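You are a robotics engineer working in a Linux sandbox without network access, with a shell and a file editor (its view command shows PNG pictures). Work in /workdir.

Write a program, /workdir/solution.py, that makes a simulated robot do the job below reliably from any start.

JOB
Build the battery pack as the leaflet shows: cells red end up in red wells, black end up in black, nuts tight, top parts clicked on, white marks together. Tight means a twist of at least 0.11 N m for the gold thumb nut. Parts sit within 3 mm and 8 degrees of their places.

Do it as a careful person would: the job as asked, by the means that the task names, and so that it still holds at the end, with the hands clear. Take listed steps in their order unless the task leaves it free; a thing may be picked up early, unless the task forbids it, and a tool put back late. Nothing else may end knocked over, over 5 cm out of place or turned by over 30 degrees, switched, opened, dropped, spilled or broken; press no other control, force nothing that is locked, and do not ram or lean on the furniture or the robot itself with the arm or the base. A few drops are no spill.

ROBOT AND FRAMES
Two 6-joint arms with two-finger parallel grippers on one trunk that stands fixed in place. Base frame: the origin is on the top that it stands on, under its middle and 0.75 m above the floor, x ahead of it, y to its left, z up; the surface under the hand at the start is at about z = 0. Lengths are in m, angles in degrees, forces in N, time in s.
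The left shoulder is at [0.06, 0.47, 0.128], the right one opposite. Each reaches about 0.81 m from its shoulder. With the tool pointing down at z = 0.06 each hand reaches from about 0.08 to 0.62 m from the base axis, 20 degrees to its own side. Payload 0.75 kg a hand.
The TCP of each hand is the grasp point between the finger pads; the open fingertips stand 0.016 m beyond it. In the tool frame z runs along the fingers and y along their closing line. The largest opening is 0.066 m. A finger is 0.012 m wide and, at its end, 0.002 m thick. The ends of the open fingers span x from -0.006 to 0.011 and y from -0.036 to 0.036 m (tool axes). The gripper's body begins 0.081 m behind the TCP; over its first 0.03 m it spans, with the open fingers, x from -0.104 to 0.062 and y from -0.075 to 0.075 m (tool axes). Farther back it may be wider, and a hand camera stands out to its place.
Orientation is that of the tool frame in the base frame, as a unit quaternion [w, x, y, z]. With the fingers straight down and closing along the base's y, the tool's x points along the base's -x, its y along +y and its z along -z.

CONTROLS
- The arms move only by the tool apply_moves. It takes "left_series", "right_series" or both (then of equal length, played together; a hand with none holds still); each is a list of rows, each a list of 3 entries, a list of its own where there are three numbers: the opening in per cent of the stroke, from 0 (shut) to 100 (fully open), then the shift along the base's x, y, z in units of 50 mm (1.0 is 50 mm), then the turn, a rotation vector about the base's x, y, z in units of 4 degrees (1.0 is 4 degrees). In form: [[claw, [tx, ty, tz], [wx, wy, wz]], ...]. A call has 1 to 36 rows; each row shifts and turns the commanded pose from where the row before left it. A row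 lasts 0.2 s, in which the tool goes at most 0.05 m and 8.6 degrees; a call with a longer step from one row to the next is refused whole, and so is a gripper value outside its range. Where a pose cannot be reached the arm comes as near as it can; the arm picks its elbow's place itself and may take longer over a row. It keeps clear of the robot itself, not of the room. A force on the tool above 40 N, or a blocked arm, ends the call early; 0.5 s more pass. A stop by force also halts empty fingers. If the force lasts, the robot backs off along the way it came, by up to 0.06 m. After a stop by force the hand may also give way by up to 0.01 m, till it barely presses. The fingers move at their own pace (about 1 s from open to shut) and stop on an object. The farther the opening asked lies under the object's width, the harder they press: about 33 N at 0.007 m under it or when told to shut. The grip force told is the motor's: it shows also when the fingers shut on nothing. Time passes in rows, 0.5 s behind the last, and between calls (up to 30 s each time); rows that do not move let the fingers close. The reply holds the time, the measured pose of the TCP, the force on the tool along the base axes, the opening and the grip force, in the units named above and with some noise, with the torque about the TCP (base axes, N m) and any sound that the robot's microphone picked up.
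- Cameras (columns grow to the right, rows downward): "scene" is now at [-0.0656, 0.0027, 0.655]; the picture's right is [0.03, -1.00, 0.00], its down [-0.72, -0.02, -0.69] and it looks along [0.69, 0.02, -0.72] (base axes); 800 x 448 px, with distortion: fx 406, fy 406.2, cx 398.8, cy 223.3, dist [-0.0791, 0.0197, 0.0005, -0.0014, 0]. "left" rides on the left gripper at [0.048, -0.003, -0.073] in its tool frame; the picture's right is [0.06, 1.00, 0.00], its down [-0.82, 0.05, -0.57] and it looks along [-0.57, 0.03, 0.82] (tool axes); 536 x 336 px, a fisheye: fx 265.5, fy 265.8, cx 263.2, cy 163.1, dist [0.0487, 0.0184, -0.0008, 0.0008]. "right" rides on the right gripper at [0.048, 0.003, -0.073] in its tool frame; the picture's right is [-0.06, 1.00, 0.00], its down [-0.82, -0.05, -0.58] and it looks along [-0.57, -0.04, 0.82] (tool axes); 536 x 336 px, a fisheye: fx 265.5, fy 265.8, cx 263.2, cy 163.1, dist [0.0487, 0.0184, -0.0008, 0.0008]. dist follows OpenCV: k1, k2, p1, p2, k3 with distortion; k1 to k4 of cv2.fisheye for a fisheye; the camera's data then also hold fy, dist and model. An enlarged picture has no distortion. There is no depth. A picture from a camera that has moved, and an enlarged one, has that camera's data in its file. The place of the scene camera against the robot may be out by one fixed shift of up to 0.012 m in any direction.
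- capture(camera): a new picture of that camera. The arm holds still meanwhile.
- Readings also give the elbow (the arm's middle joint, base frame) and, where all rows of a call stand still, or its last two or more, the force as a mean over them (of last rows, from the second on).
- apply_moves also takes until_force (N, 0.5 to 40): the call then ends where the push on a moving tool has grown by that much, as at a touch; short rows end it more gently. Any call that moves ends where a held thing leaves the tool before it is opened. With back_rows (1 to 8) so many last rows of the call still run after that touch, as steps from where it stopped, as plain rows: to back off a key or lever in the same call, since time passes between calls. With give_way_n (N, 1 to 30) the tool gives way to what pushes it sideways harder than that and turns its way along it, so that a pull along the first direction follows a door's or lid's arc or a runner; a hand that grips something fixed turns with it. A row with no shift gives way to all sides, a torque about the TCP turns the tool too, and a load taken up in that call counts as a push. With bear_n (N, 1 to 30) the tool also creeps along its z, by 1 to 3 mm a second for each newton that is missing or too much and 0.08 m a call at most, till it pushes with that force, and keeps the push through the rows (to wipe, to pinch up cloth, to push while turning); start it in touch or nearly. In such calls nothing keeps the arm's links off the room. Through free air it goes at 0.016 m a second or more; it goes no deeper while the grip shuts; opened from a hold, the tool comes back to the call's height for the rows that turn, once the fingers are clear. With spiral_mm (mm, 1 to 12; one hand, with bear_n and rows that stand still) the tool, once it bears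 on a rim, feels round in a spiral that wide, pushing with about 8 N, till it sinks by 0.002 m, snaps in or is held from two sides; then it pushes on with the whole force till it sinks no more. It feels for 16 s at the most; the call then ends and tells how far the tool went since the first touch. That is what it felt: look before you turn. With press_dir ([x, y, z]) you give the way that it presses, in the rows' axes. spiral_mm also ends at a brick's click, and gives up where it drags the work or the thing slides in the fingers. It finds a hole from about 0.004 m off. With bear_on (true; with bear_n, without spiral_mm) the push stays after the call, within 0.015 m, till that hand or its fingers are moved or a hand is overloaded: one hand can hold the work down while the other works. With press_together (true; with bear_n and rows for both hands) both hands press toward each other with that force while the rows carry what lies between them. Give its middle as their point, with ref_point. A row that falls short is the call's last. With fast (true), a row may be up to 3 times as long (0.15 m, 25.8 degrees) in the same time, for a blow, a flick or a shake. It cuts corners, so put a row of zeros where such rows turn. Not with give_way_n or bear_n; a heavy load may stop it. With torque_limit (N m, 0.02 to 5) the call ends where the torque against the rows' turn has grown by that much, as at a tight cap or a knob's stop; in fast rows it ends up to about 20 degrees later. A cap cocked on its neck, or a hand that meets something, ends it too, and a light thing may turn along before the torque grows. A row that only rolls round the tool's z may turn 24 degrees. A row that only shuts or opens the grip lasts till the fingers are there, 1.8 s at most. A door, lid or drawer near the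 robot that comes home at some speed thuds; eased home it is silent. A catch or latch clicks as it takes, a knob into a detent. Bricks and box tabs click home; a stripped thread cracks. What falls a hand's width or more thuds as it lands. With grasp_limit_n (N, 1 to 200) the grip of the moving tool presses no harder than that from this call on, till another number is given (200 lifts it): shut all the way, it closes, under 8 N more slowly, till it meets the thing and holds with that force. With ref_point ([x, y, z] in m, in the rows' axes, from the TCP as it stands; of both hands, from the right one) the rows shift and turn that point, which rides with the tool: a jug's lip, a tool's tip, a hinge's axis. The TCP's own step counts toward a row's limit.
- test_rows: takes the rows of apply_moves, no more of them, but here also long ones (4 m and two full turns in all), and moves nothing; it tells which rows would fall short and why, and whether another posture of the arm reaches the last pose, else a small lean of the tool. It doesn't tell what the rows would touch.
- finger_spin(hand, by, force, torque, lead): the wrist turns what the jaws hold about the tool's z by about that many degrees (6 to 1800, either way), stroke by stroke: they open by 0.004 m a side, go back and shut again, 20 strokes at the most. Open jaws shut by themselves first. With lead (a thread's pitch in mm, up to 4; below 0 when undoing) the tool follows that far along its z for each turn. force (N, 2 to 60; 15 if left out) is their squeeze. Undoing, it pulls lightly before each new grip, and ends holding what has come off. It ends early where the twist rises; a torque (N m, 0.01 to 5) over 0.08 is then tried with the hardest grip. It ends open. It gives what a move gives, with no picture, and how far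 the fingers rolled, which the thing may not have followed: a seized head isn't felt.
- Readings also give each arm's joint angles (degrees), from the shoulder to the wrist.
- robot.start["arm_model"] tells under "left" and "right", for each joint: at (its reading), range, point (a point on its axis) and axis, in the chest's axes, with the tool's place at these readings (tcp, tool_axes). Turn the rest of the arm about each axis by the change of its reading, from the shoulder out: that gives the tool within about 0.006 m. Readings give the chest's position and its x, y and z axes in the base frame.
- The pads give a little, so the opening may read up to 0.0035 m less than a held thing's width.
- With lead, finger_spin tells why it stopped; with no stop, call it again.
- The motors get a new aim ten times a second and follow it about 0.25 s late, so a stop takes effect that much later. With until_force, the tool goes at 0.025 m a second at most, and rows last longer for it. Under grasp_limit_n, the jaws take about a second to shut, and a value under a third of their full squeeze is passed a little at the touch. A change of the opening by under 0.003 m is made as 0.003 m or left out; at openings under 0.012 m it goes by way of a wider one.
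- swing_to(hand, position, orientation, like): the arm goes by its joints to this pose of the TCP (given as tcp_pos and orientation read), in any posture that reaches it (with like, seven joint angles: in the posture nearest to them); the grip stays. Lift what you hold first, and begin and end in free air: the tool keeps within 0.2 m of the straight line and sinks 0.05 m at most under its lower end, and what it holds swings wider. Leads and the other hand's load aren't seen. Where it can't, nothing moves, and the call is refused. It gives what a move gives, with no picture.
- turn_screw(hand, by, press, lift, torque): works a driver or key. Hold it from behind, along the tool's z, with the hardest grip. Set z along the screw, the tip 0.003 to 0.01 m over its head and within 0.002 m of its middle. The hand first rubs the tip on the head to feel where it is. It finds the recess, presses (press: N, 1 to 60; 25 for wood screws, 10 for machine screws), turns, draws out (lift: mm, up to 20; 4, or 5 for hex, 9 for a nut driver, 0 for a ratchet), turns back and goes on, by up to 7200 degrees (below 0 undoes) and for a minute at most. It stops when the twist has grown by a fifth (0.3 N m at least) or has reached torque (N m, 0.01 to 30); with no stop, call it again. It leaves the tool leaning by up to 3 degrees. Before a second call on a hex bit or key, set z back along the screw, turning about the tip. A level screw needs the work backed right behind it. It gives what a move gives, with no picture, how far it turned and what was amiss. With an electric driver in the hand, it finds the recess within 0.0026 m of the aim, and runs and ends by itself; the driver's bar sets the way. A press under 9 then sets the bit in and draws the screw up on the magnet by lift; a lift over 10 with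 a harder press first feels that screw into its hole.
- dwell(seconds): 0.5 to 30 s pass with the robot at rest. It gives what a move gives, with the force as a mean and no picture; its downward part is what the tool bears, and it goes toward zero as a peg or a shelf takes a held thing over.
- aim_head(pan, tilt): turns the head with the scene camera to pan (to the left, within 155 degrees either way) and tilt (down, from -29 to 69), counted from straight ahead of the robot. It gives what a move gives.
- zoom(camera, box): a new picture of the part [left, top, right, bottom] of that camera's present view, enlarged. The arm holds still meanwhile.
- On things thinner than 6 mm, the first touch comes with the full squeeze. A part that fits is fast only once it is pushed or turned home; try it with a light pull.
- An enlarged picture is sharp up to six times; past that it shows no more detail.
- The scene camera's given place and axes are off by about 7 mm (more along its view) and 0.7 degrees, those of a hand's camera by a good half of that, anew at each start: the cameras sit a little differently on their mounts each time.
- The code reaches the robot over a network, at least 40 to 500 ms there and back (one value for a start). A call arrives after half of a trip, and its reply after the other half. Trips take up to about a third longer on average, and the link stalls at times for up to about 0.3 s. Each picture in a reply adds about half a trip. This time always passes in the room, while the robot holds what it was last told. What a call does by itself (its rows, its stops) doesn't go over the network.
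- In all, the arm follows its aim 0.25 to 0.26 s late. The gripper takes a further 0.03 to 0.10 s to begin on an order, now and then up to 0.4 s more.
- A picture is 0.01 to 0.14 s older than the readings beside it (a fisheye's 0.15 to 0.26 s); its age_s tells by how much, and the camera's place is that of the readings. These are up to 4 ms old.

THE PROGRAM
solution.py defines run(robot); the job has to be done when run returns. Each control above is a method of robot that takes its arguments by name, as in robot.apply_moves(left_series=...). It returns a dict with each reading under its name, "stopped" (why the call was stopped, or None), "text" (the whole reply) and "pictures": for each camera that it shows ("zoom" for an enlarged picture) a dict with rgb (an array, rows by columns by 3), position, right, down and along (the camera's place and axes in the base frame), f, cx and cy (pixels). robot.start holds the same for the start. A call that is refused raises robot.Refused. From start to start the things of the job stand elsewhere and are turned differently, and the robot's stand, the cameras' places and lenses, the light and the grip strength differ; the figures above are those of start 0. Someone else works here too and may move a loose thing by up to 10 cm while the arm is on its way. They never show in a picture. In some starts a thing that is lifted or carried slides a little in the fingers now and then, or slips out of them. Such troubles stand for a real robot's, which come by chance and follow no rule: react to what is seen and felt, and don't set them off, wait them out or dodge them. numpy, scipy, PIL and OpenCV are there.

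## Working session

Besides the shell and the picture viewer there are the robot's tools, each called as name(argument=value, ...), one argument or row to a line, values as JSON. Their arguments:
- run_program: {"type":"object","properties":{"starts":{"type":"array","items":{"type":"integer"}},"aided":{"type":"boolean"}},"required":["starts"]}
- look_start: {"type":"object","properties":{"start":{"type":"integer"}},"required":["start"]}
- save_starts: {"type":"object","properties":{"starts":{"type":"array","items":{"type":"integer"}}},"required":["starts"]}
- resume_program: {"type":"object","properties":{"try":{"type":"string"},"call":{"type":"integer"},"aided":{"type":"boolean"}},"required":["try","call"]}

Start 0 reads:
t: 0.0
left_tcp_pos: [0.3526, 0.3022, 0.2233]
left_orientation: [-0.005, 0.001, 1.0, 0.004]
left_wrist_force: [0.2, -0.4, -0.2]
left_moment: [-0.03, 0.03, 0.01]
left_opening: 0.066
left_gripper_force: 0.0
left_joint angles: [29.9, -3.7, 0.0, 95.2, -0.1, 89.2, 29.7]
left_elbow: [0.0949, 0.45, 0.4309]
right_tcp_pos: [0.3489, -0.0509, 0.2211]
right_orientation: [-0.005, -0.003, 1.0, -0.007]
right_wrist_force: [0.3, 0.2, 0.6]
right_moment: [0.01, 0.01, 0.06]
right_opening: 0.066
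right_gripper_force: 0.1
right_joint angles: [55.4, 36.1, 0.0, 37.4, 0.0, 107.5, 55.1]
right_elbow: [0.1879, -0.2851, 0.3349]
chest position: [-0.0, 0.0001, 0.1279]
chest axes: [[1.0, 0.0, 0.0], [0.0, 1.0, 0.0], [0.0, 0.0, 1.0]]
head pan, tilt: [1.7, 46.1]
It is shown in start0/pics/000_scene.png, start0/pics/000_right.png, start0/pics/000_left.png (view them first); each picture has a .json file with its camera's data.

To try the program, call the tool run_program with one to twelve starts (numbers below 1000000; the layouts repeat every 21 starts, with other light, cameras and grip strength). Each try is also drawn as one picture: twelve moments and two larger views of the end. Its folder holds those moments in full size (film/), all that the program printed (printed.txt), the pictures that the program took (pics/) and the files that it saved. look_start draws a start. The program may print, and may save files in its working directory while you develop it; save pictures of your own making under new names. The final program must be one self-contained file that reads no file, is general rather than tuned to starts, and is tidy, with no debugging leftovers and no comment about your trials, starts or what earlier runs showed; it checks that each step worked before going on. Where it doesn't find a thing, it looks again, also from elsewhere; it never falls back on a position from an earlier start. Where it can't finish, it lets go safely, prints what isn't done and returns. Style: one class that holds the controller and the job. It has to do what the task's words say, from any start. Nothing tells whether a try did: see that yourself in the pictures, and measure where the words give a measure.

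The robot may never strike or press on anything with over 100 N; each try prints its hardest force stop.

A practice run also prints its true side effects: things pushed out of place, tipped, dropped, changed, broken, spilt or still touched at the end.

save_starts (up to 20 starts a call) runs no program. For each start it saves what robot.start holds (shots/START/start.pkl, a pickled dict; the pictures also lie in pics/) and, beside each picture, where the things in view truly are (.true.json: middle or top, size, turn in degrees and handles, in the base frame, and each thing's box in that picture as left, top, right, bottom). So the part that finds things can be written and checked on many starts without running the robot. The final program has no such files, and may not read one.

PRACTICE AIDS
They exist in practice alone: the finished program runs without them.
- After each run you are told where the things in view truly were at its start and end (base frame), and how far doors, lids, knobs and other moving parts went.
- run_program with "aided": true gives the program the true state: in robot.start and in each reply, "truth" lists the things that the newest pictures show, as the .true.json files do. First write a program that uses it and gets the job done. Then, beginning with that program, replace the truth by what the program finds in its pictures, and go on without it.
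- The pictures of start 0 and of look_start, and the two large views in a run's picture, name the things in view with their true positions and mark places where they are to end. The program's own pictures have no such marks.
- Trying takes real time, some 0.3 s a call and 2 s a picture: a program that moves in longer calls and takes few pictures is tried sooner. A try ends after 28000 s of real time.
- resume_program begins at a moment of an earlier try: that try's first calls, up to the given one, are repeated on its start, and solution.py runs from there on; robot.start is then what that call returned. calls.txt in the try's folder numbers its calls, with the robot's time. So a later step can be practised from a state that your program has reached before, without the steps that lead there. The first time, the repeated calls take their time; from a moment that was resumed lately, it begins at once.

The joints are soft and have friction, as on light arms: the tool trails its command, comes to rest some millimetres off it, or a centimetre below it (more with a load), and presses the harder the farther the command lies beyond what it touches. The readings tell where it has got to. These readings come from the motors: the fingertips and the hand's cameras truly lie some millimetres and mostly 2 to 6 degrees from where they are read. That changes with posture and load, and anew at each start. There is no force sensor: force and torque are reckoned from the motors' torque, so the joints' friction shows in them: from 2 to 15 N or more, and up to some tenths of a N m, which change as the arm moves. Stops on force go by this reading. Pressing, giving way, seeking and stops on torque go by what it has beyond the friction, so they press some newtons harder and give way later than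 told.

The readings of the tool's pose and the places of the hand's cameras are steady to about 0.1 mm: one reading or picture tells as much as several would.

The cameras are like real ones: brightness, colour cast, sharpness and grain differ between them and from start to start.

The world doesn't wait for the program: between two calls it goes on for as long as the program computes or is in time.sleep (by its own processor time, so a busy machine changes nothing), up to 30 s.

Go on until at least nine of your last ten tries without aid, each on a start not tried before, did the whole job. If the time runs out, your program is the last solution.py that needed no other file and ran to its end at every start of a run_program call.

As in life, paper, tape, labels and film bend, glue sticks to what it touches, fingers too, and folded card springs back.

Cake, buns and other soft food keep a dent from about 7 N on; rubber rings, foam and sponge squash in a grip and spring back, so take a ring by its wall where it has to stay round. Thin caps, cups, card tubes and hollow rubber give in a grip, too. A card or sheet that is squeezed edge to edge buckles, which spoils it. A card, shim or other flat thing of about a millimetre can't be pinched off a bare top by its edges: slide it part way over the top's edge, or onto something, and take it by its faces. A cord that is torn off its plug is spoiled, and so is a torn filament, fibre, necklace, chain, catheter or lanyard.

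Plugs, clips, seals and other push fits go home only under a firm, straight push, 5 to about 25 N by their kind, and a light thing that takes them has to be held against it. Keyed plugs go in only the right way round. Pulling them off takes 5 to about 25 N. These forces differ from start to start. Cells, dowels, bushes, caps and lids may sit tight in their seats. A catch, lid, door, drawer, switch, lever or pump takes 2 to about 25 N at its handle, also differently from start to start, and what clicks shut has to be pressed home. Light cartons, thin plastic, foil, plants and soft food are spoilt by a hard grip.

```bash
cd /workdir; ls -laR . | head -50; cat start0/pics/*.json; nproc; free -g; python3 -V
```

```text
.:
total 16
drwxr-xr-x  4 agent agent 4096 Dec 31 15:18 .
drwxr-xr-x 22 root  root  4096 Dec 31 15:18 ..
drwxr-xr-x  2 agent agent 4096 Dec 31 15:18 pics
drwxr-xr-x  3 agent agent 4096 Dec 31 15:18 start0

./pics:
total 8
drwxr-xr-x 2 agent agent 4096 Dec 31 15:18 .
drwxr-xr-x 4 agent agent 4096 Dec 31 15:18 ..

./start0:
total 12
drwxr-xr-x 3 agent agent 4096 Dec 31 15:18 .
drwxr-xr-x 4 agent agent 4096 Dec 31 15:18 ..
drwxr-xr-x 2 agent agent 4096 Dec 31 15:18 pics

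./start0/pics:
total 1044
drwxr-xr-x 2 agent agent   4096 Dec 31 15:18 .
drwxr-xr-x 3 agent agent   4096 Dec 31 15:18 ..
-rw-r--r-- 1 agent agent    271 Jan  1  1970 000_left.json
-rw-r--r-- 1 agent agent 244177 Jan  1  1970 000_left.png
-rw-r--r-- 1 agent agent    276 Jan  1  1970 000_right.json
-rw-r--r-- 1 agent agent 277726 Jan  1  1970 000_right.png
-rw-r--r-- 1 agent agent    277 Jan  1  1970 000_scene.json
-rw-r--r-- 1 agent agent 523566 Jan  1  1970 000_scene.png
{"position": [0.306, 0.299, 0.2968], "right": [-0.0565, 0.9984, 0.0079], "down": [0.8227, 0.0421, 0.567], "along": [0.5657, 0.0385, -0.8237], "f": 265.5, "cx": 263.2, "cy": 163.1, "fy": 265.8, "dist": [0.0487, 0.0184, -0.0008, 0.0008], "model": "fisheye", "age_s": 0.241}{"position": [0.3013, -0.0471, 0.2955], "right": [0.0563, 0.9983, -0.0156], "down": [0.822, -0.0375, 0.5684], "along": [0.5668, -0.0448, -0.8227], "f": 265.5, "cx": 263.2, "cy": 163.1, "fy": 265.8, "dist": [0.0487, 0.0184, -0.0008, 0.0008], "model": "fisheye", "age_s": 0.159}{"position": [-0.0656, 0.0027, 0.655], "right": [0.0291, -0.9996, 0.0], "down": [-0.7203, -0.0209, -0.6934], "along": [0.6931, 0.0202, -0.7206], "f": 406.0, "cx": 398.8, "cy": 223.3, "fy": 406.2, "dist": [-0.0791, 0.0197, 0.0005, -0.0014, 0], "model": "radial", "age_s": 0.099}2
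               total        used        free      shared  buff/cache   available
Mem:               3           0           3           0           0           3
Swap:              0           0           0
Python 3.13.15
```

View /workdir/start0/pics/000_scene.png

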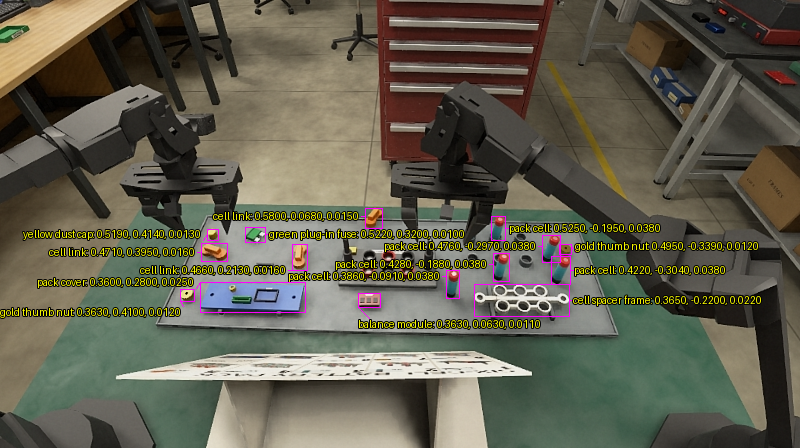

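View /workdir/start0/pics/000_right.png

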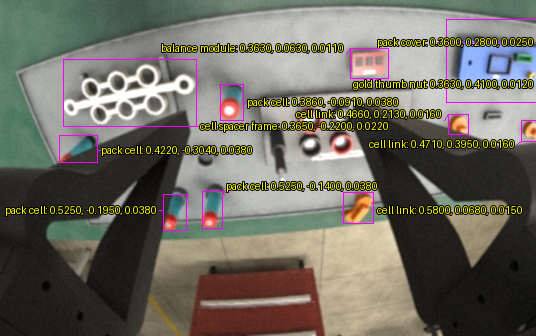

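View /workdir/start0/pics/000_left.png

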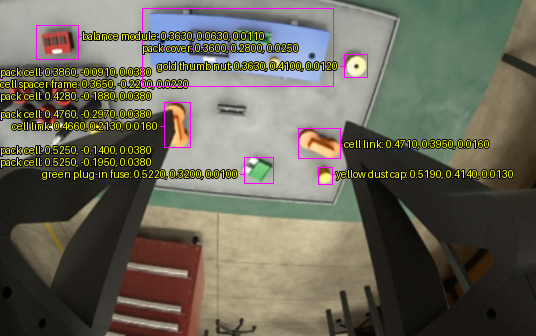

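save_starts(
  starts=[0,1,2,3,4,5,6,7,8,9,10,11,12,13,14,15,16,17,18,19],
)

```text
shots/0: start.pkl, pics/000_scene.true.json, pics/000_right.true.json, pics/000_left.true.json
shots/1: start.pkl, pics/000_scene.true.json, pics/000_right.true.json, pics/000_left.true.json
shots/2: start.pkl, pics/000_scene.true.json, pics/000_right.true.json, pics/000_left.true.json
shots/3: start.pkl, pics/000_scene.true.json, pics/000_right.true.json, pics/000_left.true.json
shots/4: start.pkl, pics/000_scene.true.json, pics/000_right.true.json, pics/000_left.true.json
shots/5: start.pkl, pics/000_scene.true.json, pics/000_right.true.json, pics/000_left.true.json
shots/6: start.pkl, pics/000_scene.true.json, pics/000_right.true.json, pics/000_left.true.json
shots/7: start.pkl, pics/000_scene.true.json, pics/000_right.true.json, pics/000_left.true.json
shots/8: start.pkl, pics/000_scene.true.json, pics/000_right.true.json, pics/000_left.true.json
shots/9: start.pkl, pics/000_scene.true.json, pics/000_right.true.json, pics/000_left.true.json
shots/10: start.pkl, pics/000_scene.true.json, pics/000_right.true.json, pics/000_left.true.json
shots/11: start.pkl, pics/000_scene.true.json, pics/000_right.true.json, pics/000_left.true.json
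shots/12: start.pkl, pics/000_scene.true.json, pics/000_right.true.json, pics/000_left.true.json
shots/13: start.pkl, pics/000_scene.true.json, pics/000_right.true.json, pics/000_left.true.json
shots/14: start.pkl, pics/000_scene.true.json, pics/000_right.true.json, pics/000_left.true.json
shots/15: start.pkl, pics/000_scene.true.json, pics/000_right.true.json, pics/000_left.true.json
shots/16: start.pkl, pics/000_scene.true.json, pics/000_right.true.json, pics/000_left.true.json
shots/17: start.pkl, pics/000_scene.true.json, pics/000_right.true.json, pics/000_left.true.json
shots/18: start.pkl, pics/000_scene.true.json, pics/000_right.true.json, pics/000_left.true.json
shots/19: start.pkl, pics/000_scene.true.json, pics/000_right.true.json, pics/000_left.true.json
```

look_start(
  start=1,
)

```text
t: 0.0
left_tcp_pos: [0.2985, 0.1899, 0.3045]
left_orientation: [-0.004, 0.002, 1.0, 0.005]
left_wrist_force: [-0.3, -0.2, -1.2]
left_moment: [0.0, -0.05, -0.02]
left_opening: 0.066
left_gripper_force: 0.1
left_joint angles: [49.6, 4.4, 0.0, 69.9, 0.1, 106.6, 49.4]
left_elbow: [0.113, 0.4071, 0.4229]
right_tcp_pos: [0.3644, -0.6674, 0.2129]
right_orientation: [-0.012, 0.002, 1.0, 0.007]
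right_wrist_force: [-0.1, -0.8, 0.7]
right_moment: [0.08, 0.01, 0.01]
right_opening: 0.066
right_gripper_force: 0.1
right_joint angles: [-33.0, 1.7, 0.0, 90.8, -0.1, 89.0, -32.8]
right_elbow: [0.1179, -0.5071, 0.4259]
chest position: [0.0002, 0.0001, 0.128]
chest axes: [[1.0, 0.0, 0.0], [0.0, 1.0, 0.0], [0.0, 0.0, 1.0]]
head pan, tilt: [15.1, 38.5]
pictures: runs/002_start1/pics/000_scene.png, runs/002_start1/pics/000_right.png, runs/002_start1/pics/000_left.png
```

```bash
cd /workdir; ls shots/0 shots/0/pics; python3 -c "
import json,pickle
for c in ['scene','left','right']:
    d=json.load(open(f'shots/0/pics/000_{c}.true.json'))
    print(c, type(d))
    for x in (d if isinstance(d,list) else d.items()): print(x)
s=pickle.load(open('shots/0/start.pkl','rb'))
for k,v in s.items():
    if k!='pictures': print(k,':',v)
print({k:list(v.keys()) for k,v in s['pictures'].items()})
"; pip list 2>/dev/null
```

```text
shots/0:
pics
start.pkl

shots/0/pics:
000_left.json
000_left.png
000_left.true.json
000_right.json
000_right.png
000_right.true.json
000_scene.json
000_scene.png
000_scene.true.json
scene <class 'dict'>
('time_s', 0.0)
('things', [{'name': 'pack cell', 'centre': [0.525, -0.14, 0.038], 'size': [0.018, 0.018, 0.065], 'yaw': 90.0, 'tilt': 0, 'foot_top_z': [0.005, 0.07]}, {'name': 'pack cell', 'centre': [0.525, -0.195, 0.038], 'size': [0.018, 0.018, 0.065], 'yaw': 90.0, 'tilt': 0, 'foot_top_z': [0.005, 0.07], 'box': [491, 216, 505, 240]}, {'name': 'pack cell', 'centre': [0.476, -0.297, 0.038], 'size': [0.018, 0.018, 0.065], 'yaw': 104.0, 'tilt': 0, 'foot_top_z': [0.005, 0.07], 'box': [542, 235, 560, 262]}, {'name': 'pack cell', 'centre': [0.386, -0.091, 0.038], 'size': [0.018, 0.018, 0.065], 'yaw': 46.0, 'tilt': 0, 'foot_top_z': [0.005, 0.07], 'box': [446, 270, 459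, 298]}, {'name': 'pack cell', 'centre': [0.428, -0.188, 0.038], 'size': [0.018, 0.018, 0.065], 'yaw': 61.0, 'tilt': 0, 'foot_top_z': [0.005, 0.07], 'box': [493, 253, 509, 281]}, {'name': 'pack cell', 'centre': [0.422, -0.304, 0.038], 'size': [0.018, 0.018, 0.065], 'yaw': 133.0, 'tilt': 0, 'foot_top_z': [0.005, 0.07], 'box': [551, 256, 570, 284]}, {'name': 'cell spacer frame', 'centre': [0.365, -0.22, 0.022], 'size': [0.177, 0.059, 0.01], 'yaw': 90.0, 'tilt': 0, 'foot_top_z': [0.017, 0.027], 'box': [474, 284, 569, 316]}, {'name': 'cell link', 'centre': [0.466, 0.213, 0.016], 'size': [0.025, 0.058, 0.022], 'yaw': -84.0, 'tilt': 0, 'foot_top_z': [0.005, 0.027], 'box': [292, 244, 307, 270]}, {'name': 'cell link', 'centre': [0.58, 0.068, 0.015], 'size': [0.025, 0.058, 0.022], 'yaw': -112.0, 'tilt': 9, 'foot_top_z': [-0.001, 0.031], 'box': [365, 208, 382, 228]}, {'name': 'cell link', 'centre': [0.471, 0.395, 0.016], 'size': [0.025, 0.058, 0.022], 'yaw': 162.0, 'tilt': 0, 'foot_top_z': [0.005, 0.027], 'box': [201, 243, 227, 261]}, {'name': 'pack cover', 'centre': [0.36, 0.28, 0.025], 'size': [0.184, 0.056, 0.015], 'yaw': 90.0, 'tilt': 0, 'foot_top_z': [0.017, 0.032], 'box': [200, 282, 305, 312]}, {'name': 'gold thumb nut', 'centre': [0.495, -0.339, 0.012], 'size': [0.022, 0.022, 0.014], 'yaw': -142.0, 'tilt': 0, 'foot_top_z': [0.005, 0.019], 'box': [559, 244, 571, 254]}, {'name': 'gold thumb nut', 'centre': [0.363, 0.41, 0.012], 'size': [0.022, 0.022, 0.014], 'yaw': 16.0, 'tilt': 0, 'foot_top_z': [0.005, 0.019], 'box': [180, 289, 194, 301]}, {'name': 'balance module', 'centre': [0.363, 0.063, 0.011], 'size': [0.04, 0.025, 0.012], 'yaw': 92.0, 'tilt': 0, 'foot_top_z': [0.005, 0.017], 'box': [358, 293, 380, 307]}, {'name': 'green plug-in fuse', 'centre': [0.522, 0.32, 0.01], 'size':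 [0.03, 0.01, 0.031], 'yaw': 157.0, 'tilt': 88, 'foot_top_z': [0.004, 0.016], 'box': [245, 227, 265, 242]}, {'name': 'yellow dust cap', 'centre': [0.519, 0.414, 0.013], 'size': [0.018, 0.018, 0.016], 'yaw': 89.0, 'tilt': 0, 'foot_top_z': [0.005, 0.021], 'box': [207, 229, 218, 240]}])
left <class 'dict'>
('time_s', 0.0)
('things', [{'name': 'pack cell', 'centre': [0.525, -0.14, 0.038], 'size': [0.018, 0.018, 0.065], 'yaw': 90.0, 'tilt': 0, 'foot_top_z': [0.005, 0.07], 'box': [-33, 140, -7, 158]}, {'name': 'pack cell', 'centre': [0.525, -0.195, 0.038], 'size': [0.018, 0.018, 0.065], 'yaw': 90.0, 'tilt': 0, 'foot_top_z': [0.005, 0.07], 'box': [-55, 138, -26, 164]}, {'name': 'pack cell', 'centre': [0.476, -0.297, 0.038], 'size': [0.018, 0.018, 0.065], 'yaw': 104.0, 'tilt': 0, 'foot_top_z': [0.005, 0.07], 'box': [-64, 113, -62, 119]}, {'name': 'pack cell', 'centre': [0.386, -0.091, 0.038], 'size': [0.018, 0.018, 0.065], 'yaw': 46.0, 'tilt': 0, 'foot_top_z': [0.005, 0.07], 'box': [-58, 54, -10, 88]}, {'name': 'pack cell', 'centre': [0.428, -0.188, 0.038], 'size': [0.018, 0.018, 0.065], 'yaw': 61.0, 'tilt': 0, 'foot_top_z': [0.005, 0.07], 'box': [-64, 83, -39, 108]}, {'name': 'pack cell', 'centre': [0.422, -0.304, 0.038], 'size': [0.018, 0.018, 0.065], 'yaw': 133.0, 'tilt': 0, 'foot_top_z': [0.005, 0.07]}, {'name': 'cell spacer frame', 'centre': [0.365, -0.22, 0.022], 'size': [0.177, 0.059, 0.01], 'yaw': 90.0, 'tilt': 0, 'foot_top_z': [0.017, 0.027], 'box': [-59, 42, -39, 75]}, {'name': 'cell link', 'centre': [0.466, 0.213, 0.016], 'size': [0.025, 0.058, 0.022], 'yaw': -84.0, 'tilt': 0, 'foot_top_z': [0.005, 0.027], 'box': [164, 102, 190, 147]}, {'name': 'cell link', 'centre': [0.58, 0.068, 0.015], 'size': [0.025, 0.058, 0.022], 'yaw': -112.0, 'tilt': 9, 'foot_top_z': [-0.001,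 0.031]}, {'name': 'cell link', 'centre': [0.471, 0.395, 0.016], 'size': [0.025, 0.058, 0.022], 'yaw': 162.0, 'tilt': 0, 'foot_top_z': [0.005, 0.027], 'box': [298, 128, 340, 158]}, {'name': 'pack cover', 'centre': [0.36, 0.28, 0.025], 'size': [0.184, 0.056, 0.015], 'yaw': 90.0, 'tilt': 0, 'foot_top_z': [0.017, 0.032], 'box': [142, 8, 333, 86]}, {'name': 'gold thumb nut', 'centre': [0.495, -0.339, 0.012], 'size': [0.022, 0.022, 0.014], 'yaw': -142.0, 'tilt': 0, 'foot_top_z': [0.005, 0.019]}, {'name': 'gold thumb nut', 'centre': [0.363, 0.41, 0.012], 'size': [0.022, 0.022, 0.014], 'yaw': 16.0, 'tilt': 0, 'foot_top_z': [0.005, 0.019], 'box': [344, 54, 367, 77]}, {'name': 'balance module', 'centre': [0.363, 0.063, 0.011], 'size': [0.04, 0.025, 0.012], 'yaw': 92.0, 'tilt': 0, 'foot_top_z': [0.005, 0.017], 'box': [36, 25, 78, 59]}, {'name': 'green plug-in fuse', 'centre': [0.522, 0.32, 0.01], 'size': [0.03, 0.01, 0.031], 'yaw': 157.0, 'tilt': 88, 'foot_top_z': [0.004, 0.016], 'box': [244, 157, 273, 183]}, {'name': 'yellow dust cap', 'centre': [0.519, 0.414, 0.013], 'size': [0.018, 0.018, 0.016], 'yaw': 89.0, 'tilt': 0, 'foot_top_z': [0.005, 0.021], 'box': [318, 167, 332, 184]}])
right <class 'dict'>
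('time_s', 0.0)
('things', [{'name': 'pack cell', 'centre': [0.525, -0.14, 0.038], 'size': [0.018, 0.018, 0.065], 'yaw': 90.0, 'tilt': 0, 'foot_top_z': [0.005, 0.07], 'box': [202, 191, 222, 228]}, {'name': 'pack cell', 'centre': [0.525, -0.195, 0.038], 'size': [0.018, 0.018, 0.065], 'yaw': 90.0, 'tilt': 0, 'foot_top_z': [0.005, 0.07], 'box': [163, 194, 186, 230]}, {'name': 'pack cell', 'centre': [0.476, -0.297, 0.038], 'size': [0.018, 0.018, 0.065], 'yaw': 104.0, 'tilt': 0, 'foot_top_z': [0.005, 0.07]}, {'name': 'pack cell', 'centre': [0.386, -0.091, 0.038], 'size': [0.018, 0.018, 0.065], 'yaw': 46.0, 'tilt': 0, 'foot_top_z': [0.005, 0.07], 'box': [220, 84, 243, 120]}, {'name': 'pack cell', 'centre': [0.428, -0.188, 0.038], 'size': [0.018, 0.018, 0.065], 'yaw': 61.0, 'tilt': 0, 'foot_top_z': [0.005, 0.07]}, {'name': 'pack cell', 'centre': [0.422, -0.304, 0.038], 'size': [0.018, 0.018, 0.065], 'yaw': 133.0, 'tilt': 0, 'foot_top_z': [0.005, 0.07], 'box': [59, 135, 97, 162]}, {'name': 'cell spacer frame', 'centre': [0.365, -0.22, 0.022], 'size': [0.177, 0.059, 0.01], 'yaw': 90.0, 'tilt': 0, 'foot_top_z': [0.017, 0.027], 'box': [63, 59, 196, 126]}, {'name': 'cell link', 'centre': [0.466, 0.213, 0.016], 'size': [0.025, 0.058, 0.022], 'yaw': -84.0, 'tilt': 0, 'foot_top_z': [0.005, 0.027], 'box': [448, 114, 468, 134]}, {'name': 'cell link', 'centre': [0.58, 0.068, 0.015], 'size': [0.025, 0.058, 0.022], 'yaw': -112.0, 'tilt': 9, 'foot_top_z': [-0.001, 0.031], 'box': [343, 192, 373, 223]}, {'name': 'cell link', 'centre': [0.471, 0.395, 0.016], 'size': [0.025, 0.058, 0.022], 'yaw': 162.0, 'tilt': 0, 'foot_top_z': [0.005, 0.027], 'box': [521, 120, 547, 141]}, {'name': 'pack cover', 'centre': [0.36, 0.28, 0.025], 'size': [0.184, 0.056, 0.015], 'yaw': 90.0, 'tilt': 0, 'foot_top_z': [0.017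, 0.032], 'box': [446, 19, 562, 102]}, {'name': 'gold thumb nut', 'centre': [0.495, -0.339, 0.012], 'size': [0.022, 0.022, 0.014], 'yaw': -142.0, 'tilt': 0, 'foot_top_z': [0.005, 0.019]}, {'name': 'gold thumb nut', 'centre': [0.363, 0.41, 0.012], 'size': [0.022, 0.022, 0.014], 'yaw': 16.0, 'tilt': 0, 'foot_top_z': [0.005, 0.019], 'box': [550, 60, 568, 80]}, {'name': 'balance module', 'centre': [0.363, 0.063, 0.011], 'size': [0.04, 0.025, 0.012], 'yaw': 92.0, 'tilt': 0, 'foot_top_z': [0.005, 0.017], 'box': [350, 48, 388, 78]}, {'name': 'green plug-in fuse', 'centre': [0.522, 0.32, 0.01], 'size': [0.03, 0.01, 0.031], 'yaw': 157.0, 'tilt': 88, 'foot_top_z': [0.004, 0.016]}, {'name': 'yellow dust cap', 'centre': [0.519, 0.414, 0.013], 'size': [0.018, 0.018, 0.016], 'yaw': 89.0, 'tilt': 0, 'foot_top_z': [0.005, 0.021]}])
stopped : None
text : t: 0.0
left_tcp_pos: [0.3526, 0.3022, 0.2233]
left_orientation: [-0.005, 0.001, 1.0, 0.004]
left_wrist_force: [0.2, -0.4, -0.2]
left_moment: [-0.03, 0.03, 0.01]
left_opening: 0.066
left_gripper_force: 0.0
left_joint angles: [29.9, -3.7, 0.0, 95.2, -0.1, 89.2, 29.7]
left_elbow: [0.0949, 0.45, 0.4309]
right_tcp_pos: [0.3489, -0.0509, 0.2211]
right_orientation: [-0.005, -0.003, 1.0, -0.007]
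right_wrist_force: [0.3, 0.2, 0.6]
right_moment: [0.01, 0.01, 0.06]
right_opening: 0.066
right_gripper_force: 0.1
right_joint angles: [55.4, 36.1, 0.0, 37.4, 0.0, 107.5, 55.1]
right_elbow: [0.1879, -0.2851, 0.3349]
chest position: [-0.0, 0.0001, 0.1279]
chest axes: [[1.0, 0.0, 0.0], [0.0, 1.0, 0.0], [0.0, 0.0, 1.0]]
head pan, tilt: [1.7, 46.1]
t : 0.0
left_tcp_pos : [0.3526, 0.3022, 0.2233]
left_orientation : [-0.005, 0.001, 1.0, 0.004]
left_wrist_force : [0.2, -0.4, -0.2]
left_moment : [-0.03, 0.03, 0.01]
left_opening : 0.066
left_gripper_force : 0.0
left_joint angles : [29.9, -3.7, 0.0, 95.2, -0.1, 89.2, 29.7]
left_elbow : [0.0949, 0.45, 0.4309]
right_tcp_pos : [0.3489, -0.0509, 0.2211]
right_orientation : [-0.005, -0.003, 1.0, -0.007]
right_wrist_force : [0.3, 0.2, 0.6]
right_moment : [0.01, 0.01, 0.06]
right_opening : 0.066
right_gripper_force : 0.1
right_joint angles : [55.4, 36.1, 0.0, 37.4, 0.0, 107.5, 55.1]
right_elbow : [0.1879, -0.2851, 0.3349]
chest position : [-0.0, 0.0001, 0.1279]
chest axes : [[1.0, 0.0, 0.0], [0.0, 1.0, 0.0], [0.0, 0.0, 1.0]]
head pan, tilt : [1.7, 46.1]
arm_model : {'left': {'at': [29.88, -3.65, 0.01, 95.21, -0.07, 89.25, 29.73], 'range': [[-175.0, 175.0], [-104.0, 70.0], [0.0, 0.0], [2.0, 178.0], [-175.0, 175.0], [-105.0, 126.0], [-175.0, 175.0]], 'point': [[0.06, 0.47, -0.048], [0.06, 0.47, 0.0], [0.06, 0.47, 0.0], [0.095, 0.4499, 0.3032], [0.2683, 0.3503, 0.2978], [0.355, 0.3005, 0.2951], [0.3538, 0.3014, 0.1903]], 'axis': [[0.0, 0.0, -1.0], [0.4981, 0.8671, 0.0], [0.0, 0.0, 0.0], [0.4981, 0.8671, 0.0], [-0.8668, 0.498, 0.0272], [0.4982, 0.8671, 0.0011], [0.0116, -0.008, 0.9999]], 'slides': [False, False, False, False, False, False, False], 'tcp': [0.3527, 0.3021, 0.0953], 'tool_axes': [[-0.9999, 0.0018, 0.0108], [0.0019, 1.0, 0.008],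 [-0.0108, 0.008, -0.9999]]}, 'right': {'at': [55.42, 36.08, 0.0, 37.39, 0.02, 107.55, 55.12], 'range': [[-175.0, 175.0], [-104.0, 70.0], [0.0, 0.0], [2.0, 178.0], [-175.0, 175.0], [-105.0, 126.0], [-175.0, 175.0]], 'point': [[0.06, -0.47, -0.048], [0.06, -0.47, 0.0], [0.06, -0.47, 0.0], [0.1876, -0.2849, 0.2074], [0.2964, -0.1271, 0.2644], [0.3508, -0.0481, 0.2928], [0.3497, -0.0496, 0.1881]], 'axis': [[0.0, 0.0, 1.0], [-0.8234, 0.5675, 0.0], [0.0, 0.0, 0.0], [-0.8234, 0.5675, 0.0], [0.5441, 0.7893, 0.2846], [-0.8234, 0.5674, 0.0003], [-0.0103, -0.0144, -0.9998]], 'slides': [False, False, False, False, False, False, False], 'tcp': [0.3488, -0.051, 0.0931], 'tool_axes': [[-0.9999, -0.0045, 0.0096], [-0.0046, 0.9999, -0.0144], [-0.0095, -0.0144, -0.9999]]}}
{'scene': ['position', 'right', 'down', 'along', 'f', 'cx', 'cy', 'fy', 'dist', 'model', 'age_s', 'rgb'], 'right': ['position', 'right', 'down', 'along', 'f', 'cx', 'cy', 'fy', 'dist', 'model', 'age_s', 'rgb'], 'left': ['position', 'right', 'down', 'along', 'f', 'cx', 'cy', 'fy', 'dist', 'model', 'age_s', 'rgb']}
```

View /workdir/runs/002_start1/pics/000_scene.png

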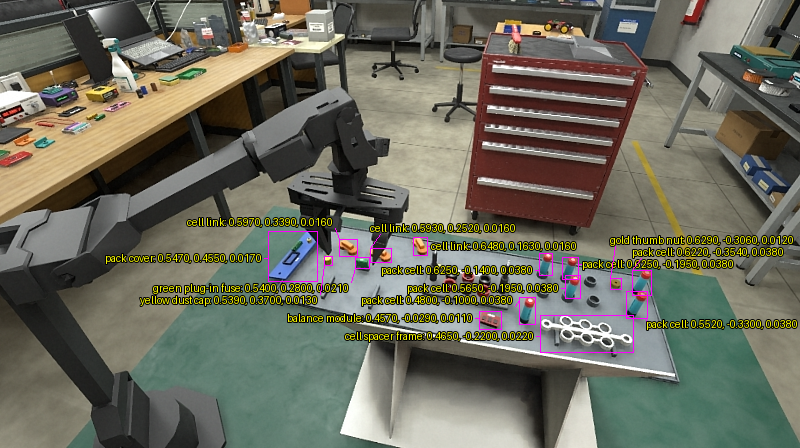

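```bash
cd /workdir; mkdir -p v; python3 -c "
import pickle,numpy as np,cv2
for k in range(0,20,6):
    ims=[]
    for i in range(k,k+6):
        if i<20:
            s=pickle.load(open(f'shots/{i}/start.pkl','rb'))
            im=s['pictures']['scene']['rgb'][:,:,::-1].copy()
            cv2.putText(im,str(i),(5,25),0,1,(0,255,255),2)
        else: im=np.zeros((448,800,3),np.uint8)
        ims.append(im)
    cv2.imwrite(f'v/m{k}.png',np.vstack([np.hstack(ims[j:j+2]) for j in (0,2,4)]))
for i in range(20):
    s=pickle.load(open(f'shots/{i}/start.pkl','rb'))
    print(i,s['left_tcp_pos'],s['right_tcp_pos'],s['head pan, tilt'],s['pictures']['scene']['position'],s['chest position'],s['left_orientation'],s['right_orientation'])
"; python3 -c "import numpy,scipy,cv2,PIL;print(numpy.__version__,scipy.__version__,cv2.__version__,PIL.__version__)"; python3 -c "import matplotlib" ; python3 -c "import torch"; python3 -c "import sklearn"; which gcc g++
```

```text
0 [0.3526, 0.3022, 0.2233] [0.3489, -0.0509, 0.2211] [1.7, 46.1] [-0.0656  0.0027  0.655 ] [-0.0, 0.0001, 0.1279] [-0.005, 0.001, 1.0, 0.004] [-0.005, -0.003, 1.0, -0.007]
1 [0.2985, 0.1899, 0.3045] [0.3644, -0.6674, 0.2129] [15.1, 38.5] [-0.0617  0.0266  0.6679] [0.0002, 0.0001, 0.128] [-0.004, 0.002, 1.0, 0.005] [-0.012, 0.002, 1.0, 0.007]
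2 [0.3096, 0.2816, 0.2913] [0.281, -0.064, 0.2732] [11.0, 49.3] [-0.0709  0.0173  0.6497] [-0.0, -0.0, 0.1279] [-0.004, 0.001, 1.0, 0.004] [-0.004, -0.002, 1.0, -0.007]
3 [0.3293, 0.2573, 0.2823] [0.3512, -0.0423, 0.2209] [-3.5, 47.4] [-0.0672 -0.0057  0.6528] [-0.0, 0.0001, 0.1279] [-0.006, 0.001, 1.0, 0.004] [-0.004, -0.001, 1.0, -0.006]
4 [0.3971, 0.3031, 0.2501] [0.346, -0.0688, 0.2214] [9.9, 59.0] [-0.083   0.0135  0.6354] [0.0001, 0.0, 0.1281] [-0.006, 0.002, 1.0, 0.002] [-0.004, -0.002, 1.0, -0.007]
5 [0.4139, 0.3088, 0.2226] [0.3447, -0.0742, 0.2213] [12.7, 50.5] [-0.0728  0.0197  0.6479] [-0.0, 0.0002, 0.1281] [-0.007, 0.001, 1.0, 0.003] [-0.004, -0.001, 1.0, -0.007]
6 [0.3779, 0.3153, 0.2446] [0.3718, -0.6555, 0.212] [-1.9, 57.4] [-0.0797 -0.0027  0.6376] [-0.0001, -0.0002, 0.128] [-0.006, 0.0, 1.0, 0.002] [-0.013, 0.003, 1.0, 0.007]
7 [0.2948, 0.1955, 0.2986] [0.3751, -0.6494, 0.2115] [-3.8, 52.1] [-0.0729 -0.0058  0.6454] [0.0, 0.0001, 0.128] [-0.004, 0.002, 1.0, 0.006] [-0.013, 0.002, 1.0, 0.007]
8 [0.2896, 0.2027, 0.2955] [0.3408, -0.0909, 0.2219] [-1.2, 58.5] [-0.081  -0.0017  0.6362] [-0.0, 0.0, 0.128] [-0.004, 0.002, 1.0, 0.005] [-0.004, -0.002, 1.0, -0.006]
9 [0.3424, 0.2386, 0.2535] [0.3483, -0.0554, 0.2211] [8.7, 42.6] [-0.0631  0.0147  0.6609] [-0.0001, -0.0001, 0.1282] [-0.006, 0.001, 1.0, 0.004] [-0.004, -0.002, 1.0, -0.007]
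10 [0.3791, 0.2755, 0.2229] [0.3495, -0.0513, 0.2208] [-0.1, 45.0] [-6.440e-02 -1.000e-04  6.567e-01] [-0.0001, -0.0001, 0.1278] [-0.006, 0.002, 1.0, 0.004] [-0.005, -0.002, 1.0, -0.007]
11 [0.3082, 0.2826, 0.2605] [0.3786, -0.6437, 0.2128] [1.5, 42.4] [-0.0618  0.0026  0.6612] [-0.0, 0.0001, 0.1281] [-0.005, 0.001, 1.0, 0.004] [-0.013, 0.002, 1.0, 0.006]
12 [0.2876, 0.2066, 0.3177] [0.3449, -0.0746, 0.2428] [2.1, 56.3] [-0.0781  0.0031  0.6393] [-0.0001, -0.0, 0.1281] [-0.004, 0.001, 1.0, 0.005] [-0.005, -0.003, 1.0, -0.006]
13 [0.2965, 0.1936, 0.2917] [0.276, -0.0868, 0.2774] [-11.1, 53.3] [-0.0758 -0.0166  0.6436] [-0.0001, 0.0, 0.128] [-0.004, 0.002, 1.0, 0.005] [-0.004, -0.003, 1.0, -0.007]
14 [0.339, 0.2449, 0.2644] [0.2875, -0.0299, 0.2494] [2.2, 57.1] [-0.0793  0.0031  0.6381] [0.0002, -0.0001, 0.1279] [-0.005, 0.001, 1.0, 0.005] [-0.003, -0.002, 1.0, -0.007]
15 [0.2838, 0.2113, 0.3175] [0.3389, -0.0947, 0.2213] [11.8, 40.7] [-0.0622  0.0203  0.6642] [0.0001, -0.0, 0.1277] [-0.004, 0.002, 1.0, 0.005] [-0.004, -0.003, 1.0, -0.006]
16 [0.2674, 0.2314, 0.3315] [0.382, -0.6375, 0.2124] [6.0, 52.6] [-0.0737  0.0091  0.6446] [-0.0, -0.0, 0.1278] [-0.004, 0.002, 1.0, 0.004] [-0.013, 0.002, 1.0, 0.006]
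17 [0.287, 0.2069, 0.3035] [0.3487, -0.0503, 0.2213] [6.5, 51.0] [-0.0718  0.0101  0.6471] [-0.0002, -0.0, 0.1281] [-0.005, 0.001, 1.0, 0.005] [-0.005, -0.002, 1.0, -0.007]
18 [0.3015, 0.1846, 0.2587] [0.3472, -0.0635, 0.221] [-4.2, 41.3] [-0.061  -0.0072  0.6631] [-0.0001, 0.0, 0.1279] [-0.004, 0.002, 1.0, 0.006] [-0.005, -0.002, 1.0, -0.007]
19 [0.3527, 0.2238, 0.2229] [0.3389, -0.0981, 0.253] [8.4, 41.5] [-0.062   0.0144  0.6627] [-0.0, 0.0001, 0.128] [-0.005, 0.002, 1.0, 0.005] [-0.004, -0.002, 1.0, -0.008]
2.3.5 1.16.1 4.12.0 12.3.0Traceback (most recent call last):
  File "<string>", line 1, in <module>
    import matplotlib
ModuleNotFoundError: No module named 'matplotlib'
Traceback (most recent call last):
  File "<string>", line 1, in <module>
    import torch
ModuleNotFoundError: No module named 'torch'
Traceback (most recent call last):
  File "<string>", line 1, in <module>
    import sklearn
ModuleNotFoundError: No module named 'sklearn'
which: no gcc in (/usr/local/sbin:/usr/local/bin:/usr/sbin:/usr/bin:/sbin:/bin)
which: no g++ in (/usr/local/sbin:/usr/local/bin:/usr/sbin:/usr/bin:/sbin:/bin)
```

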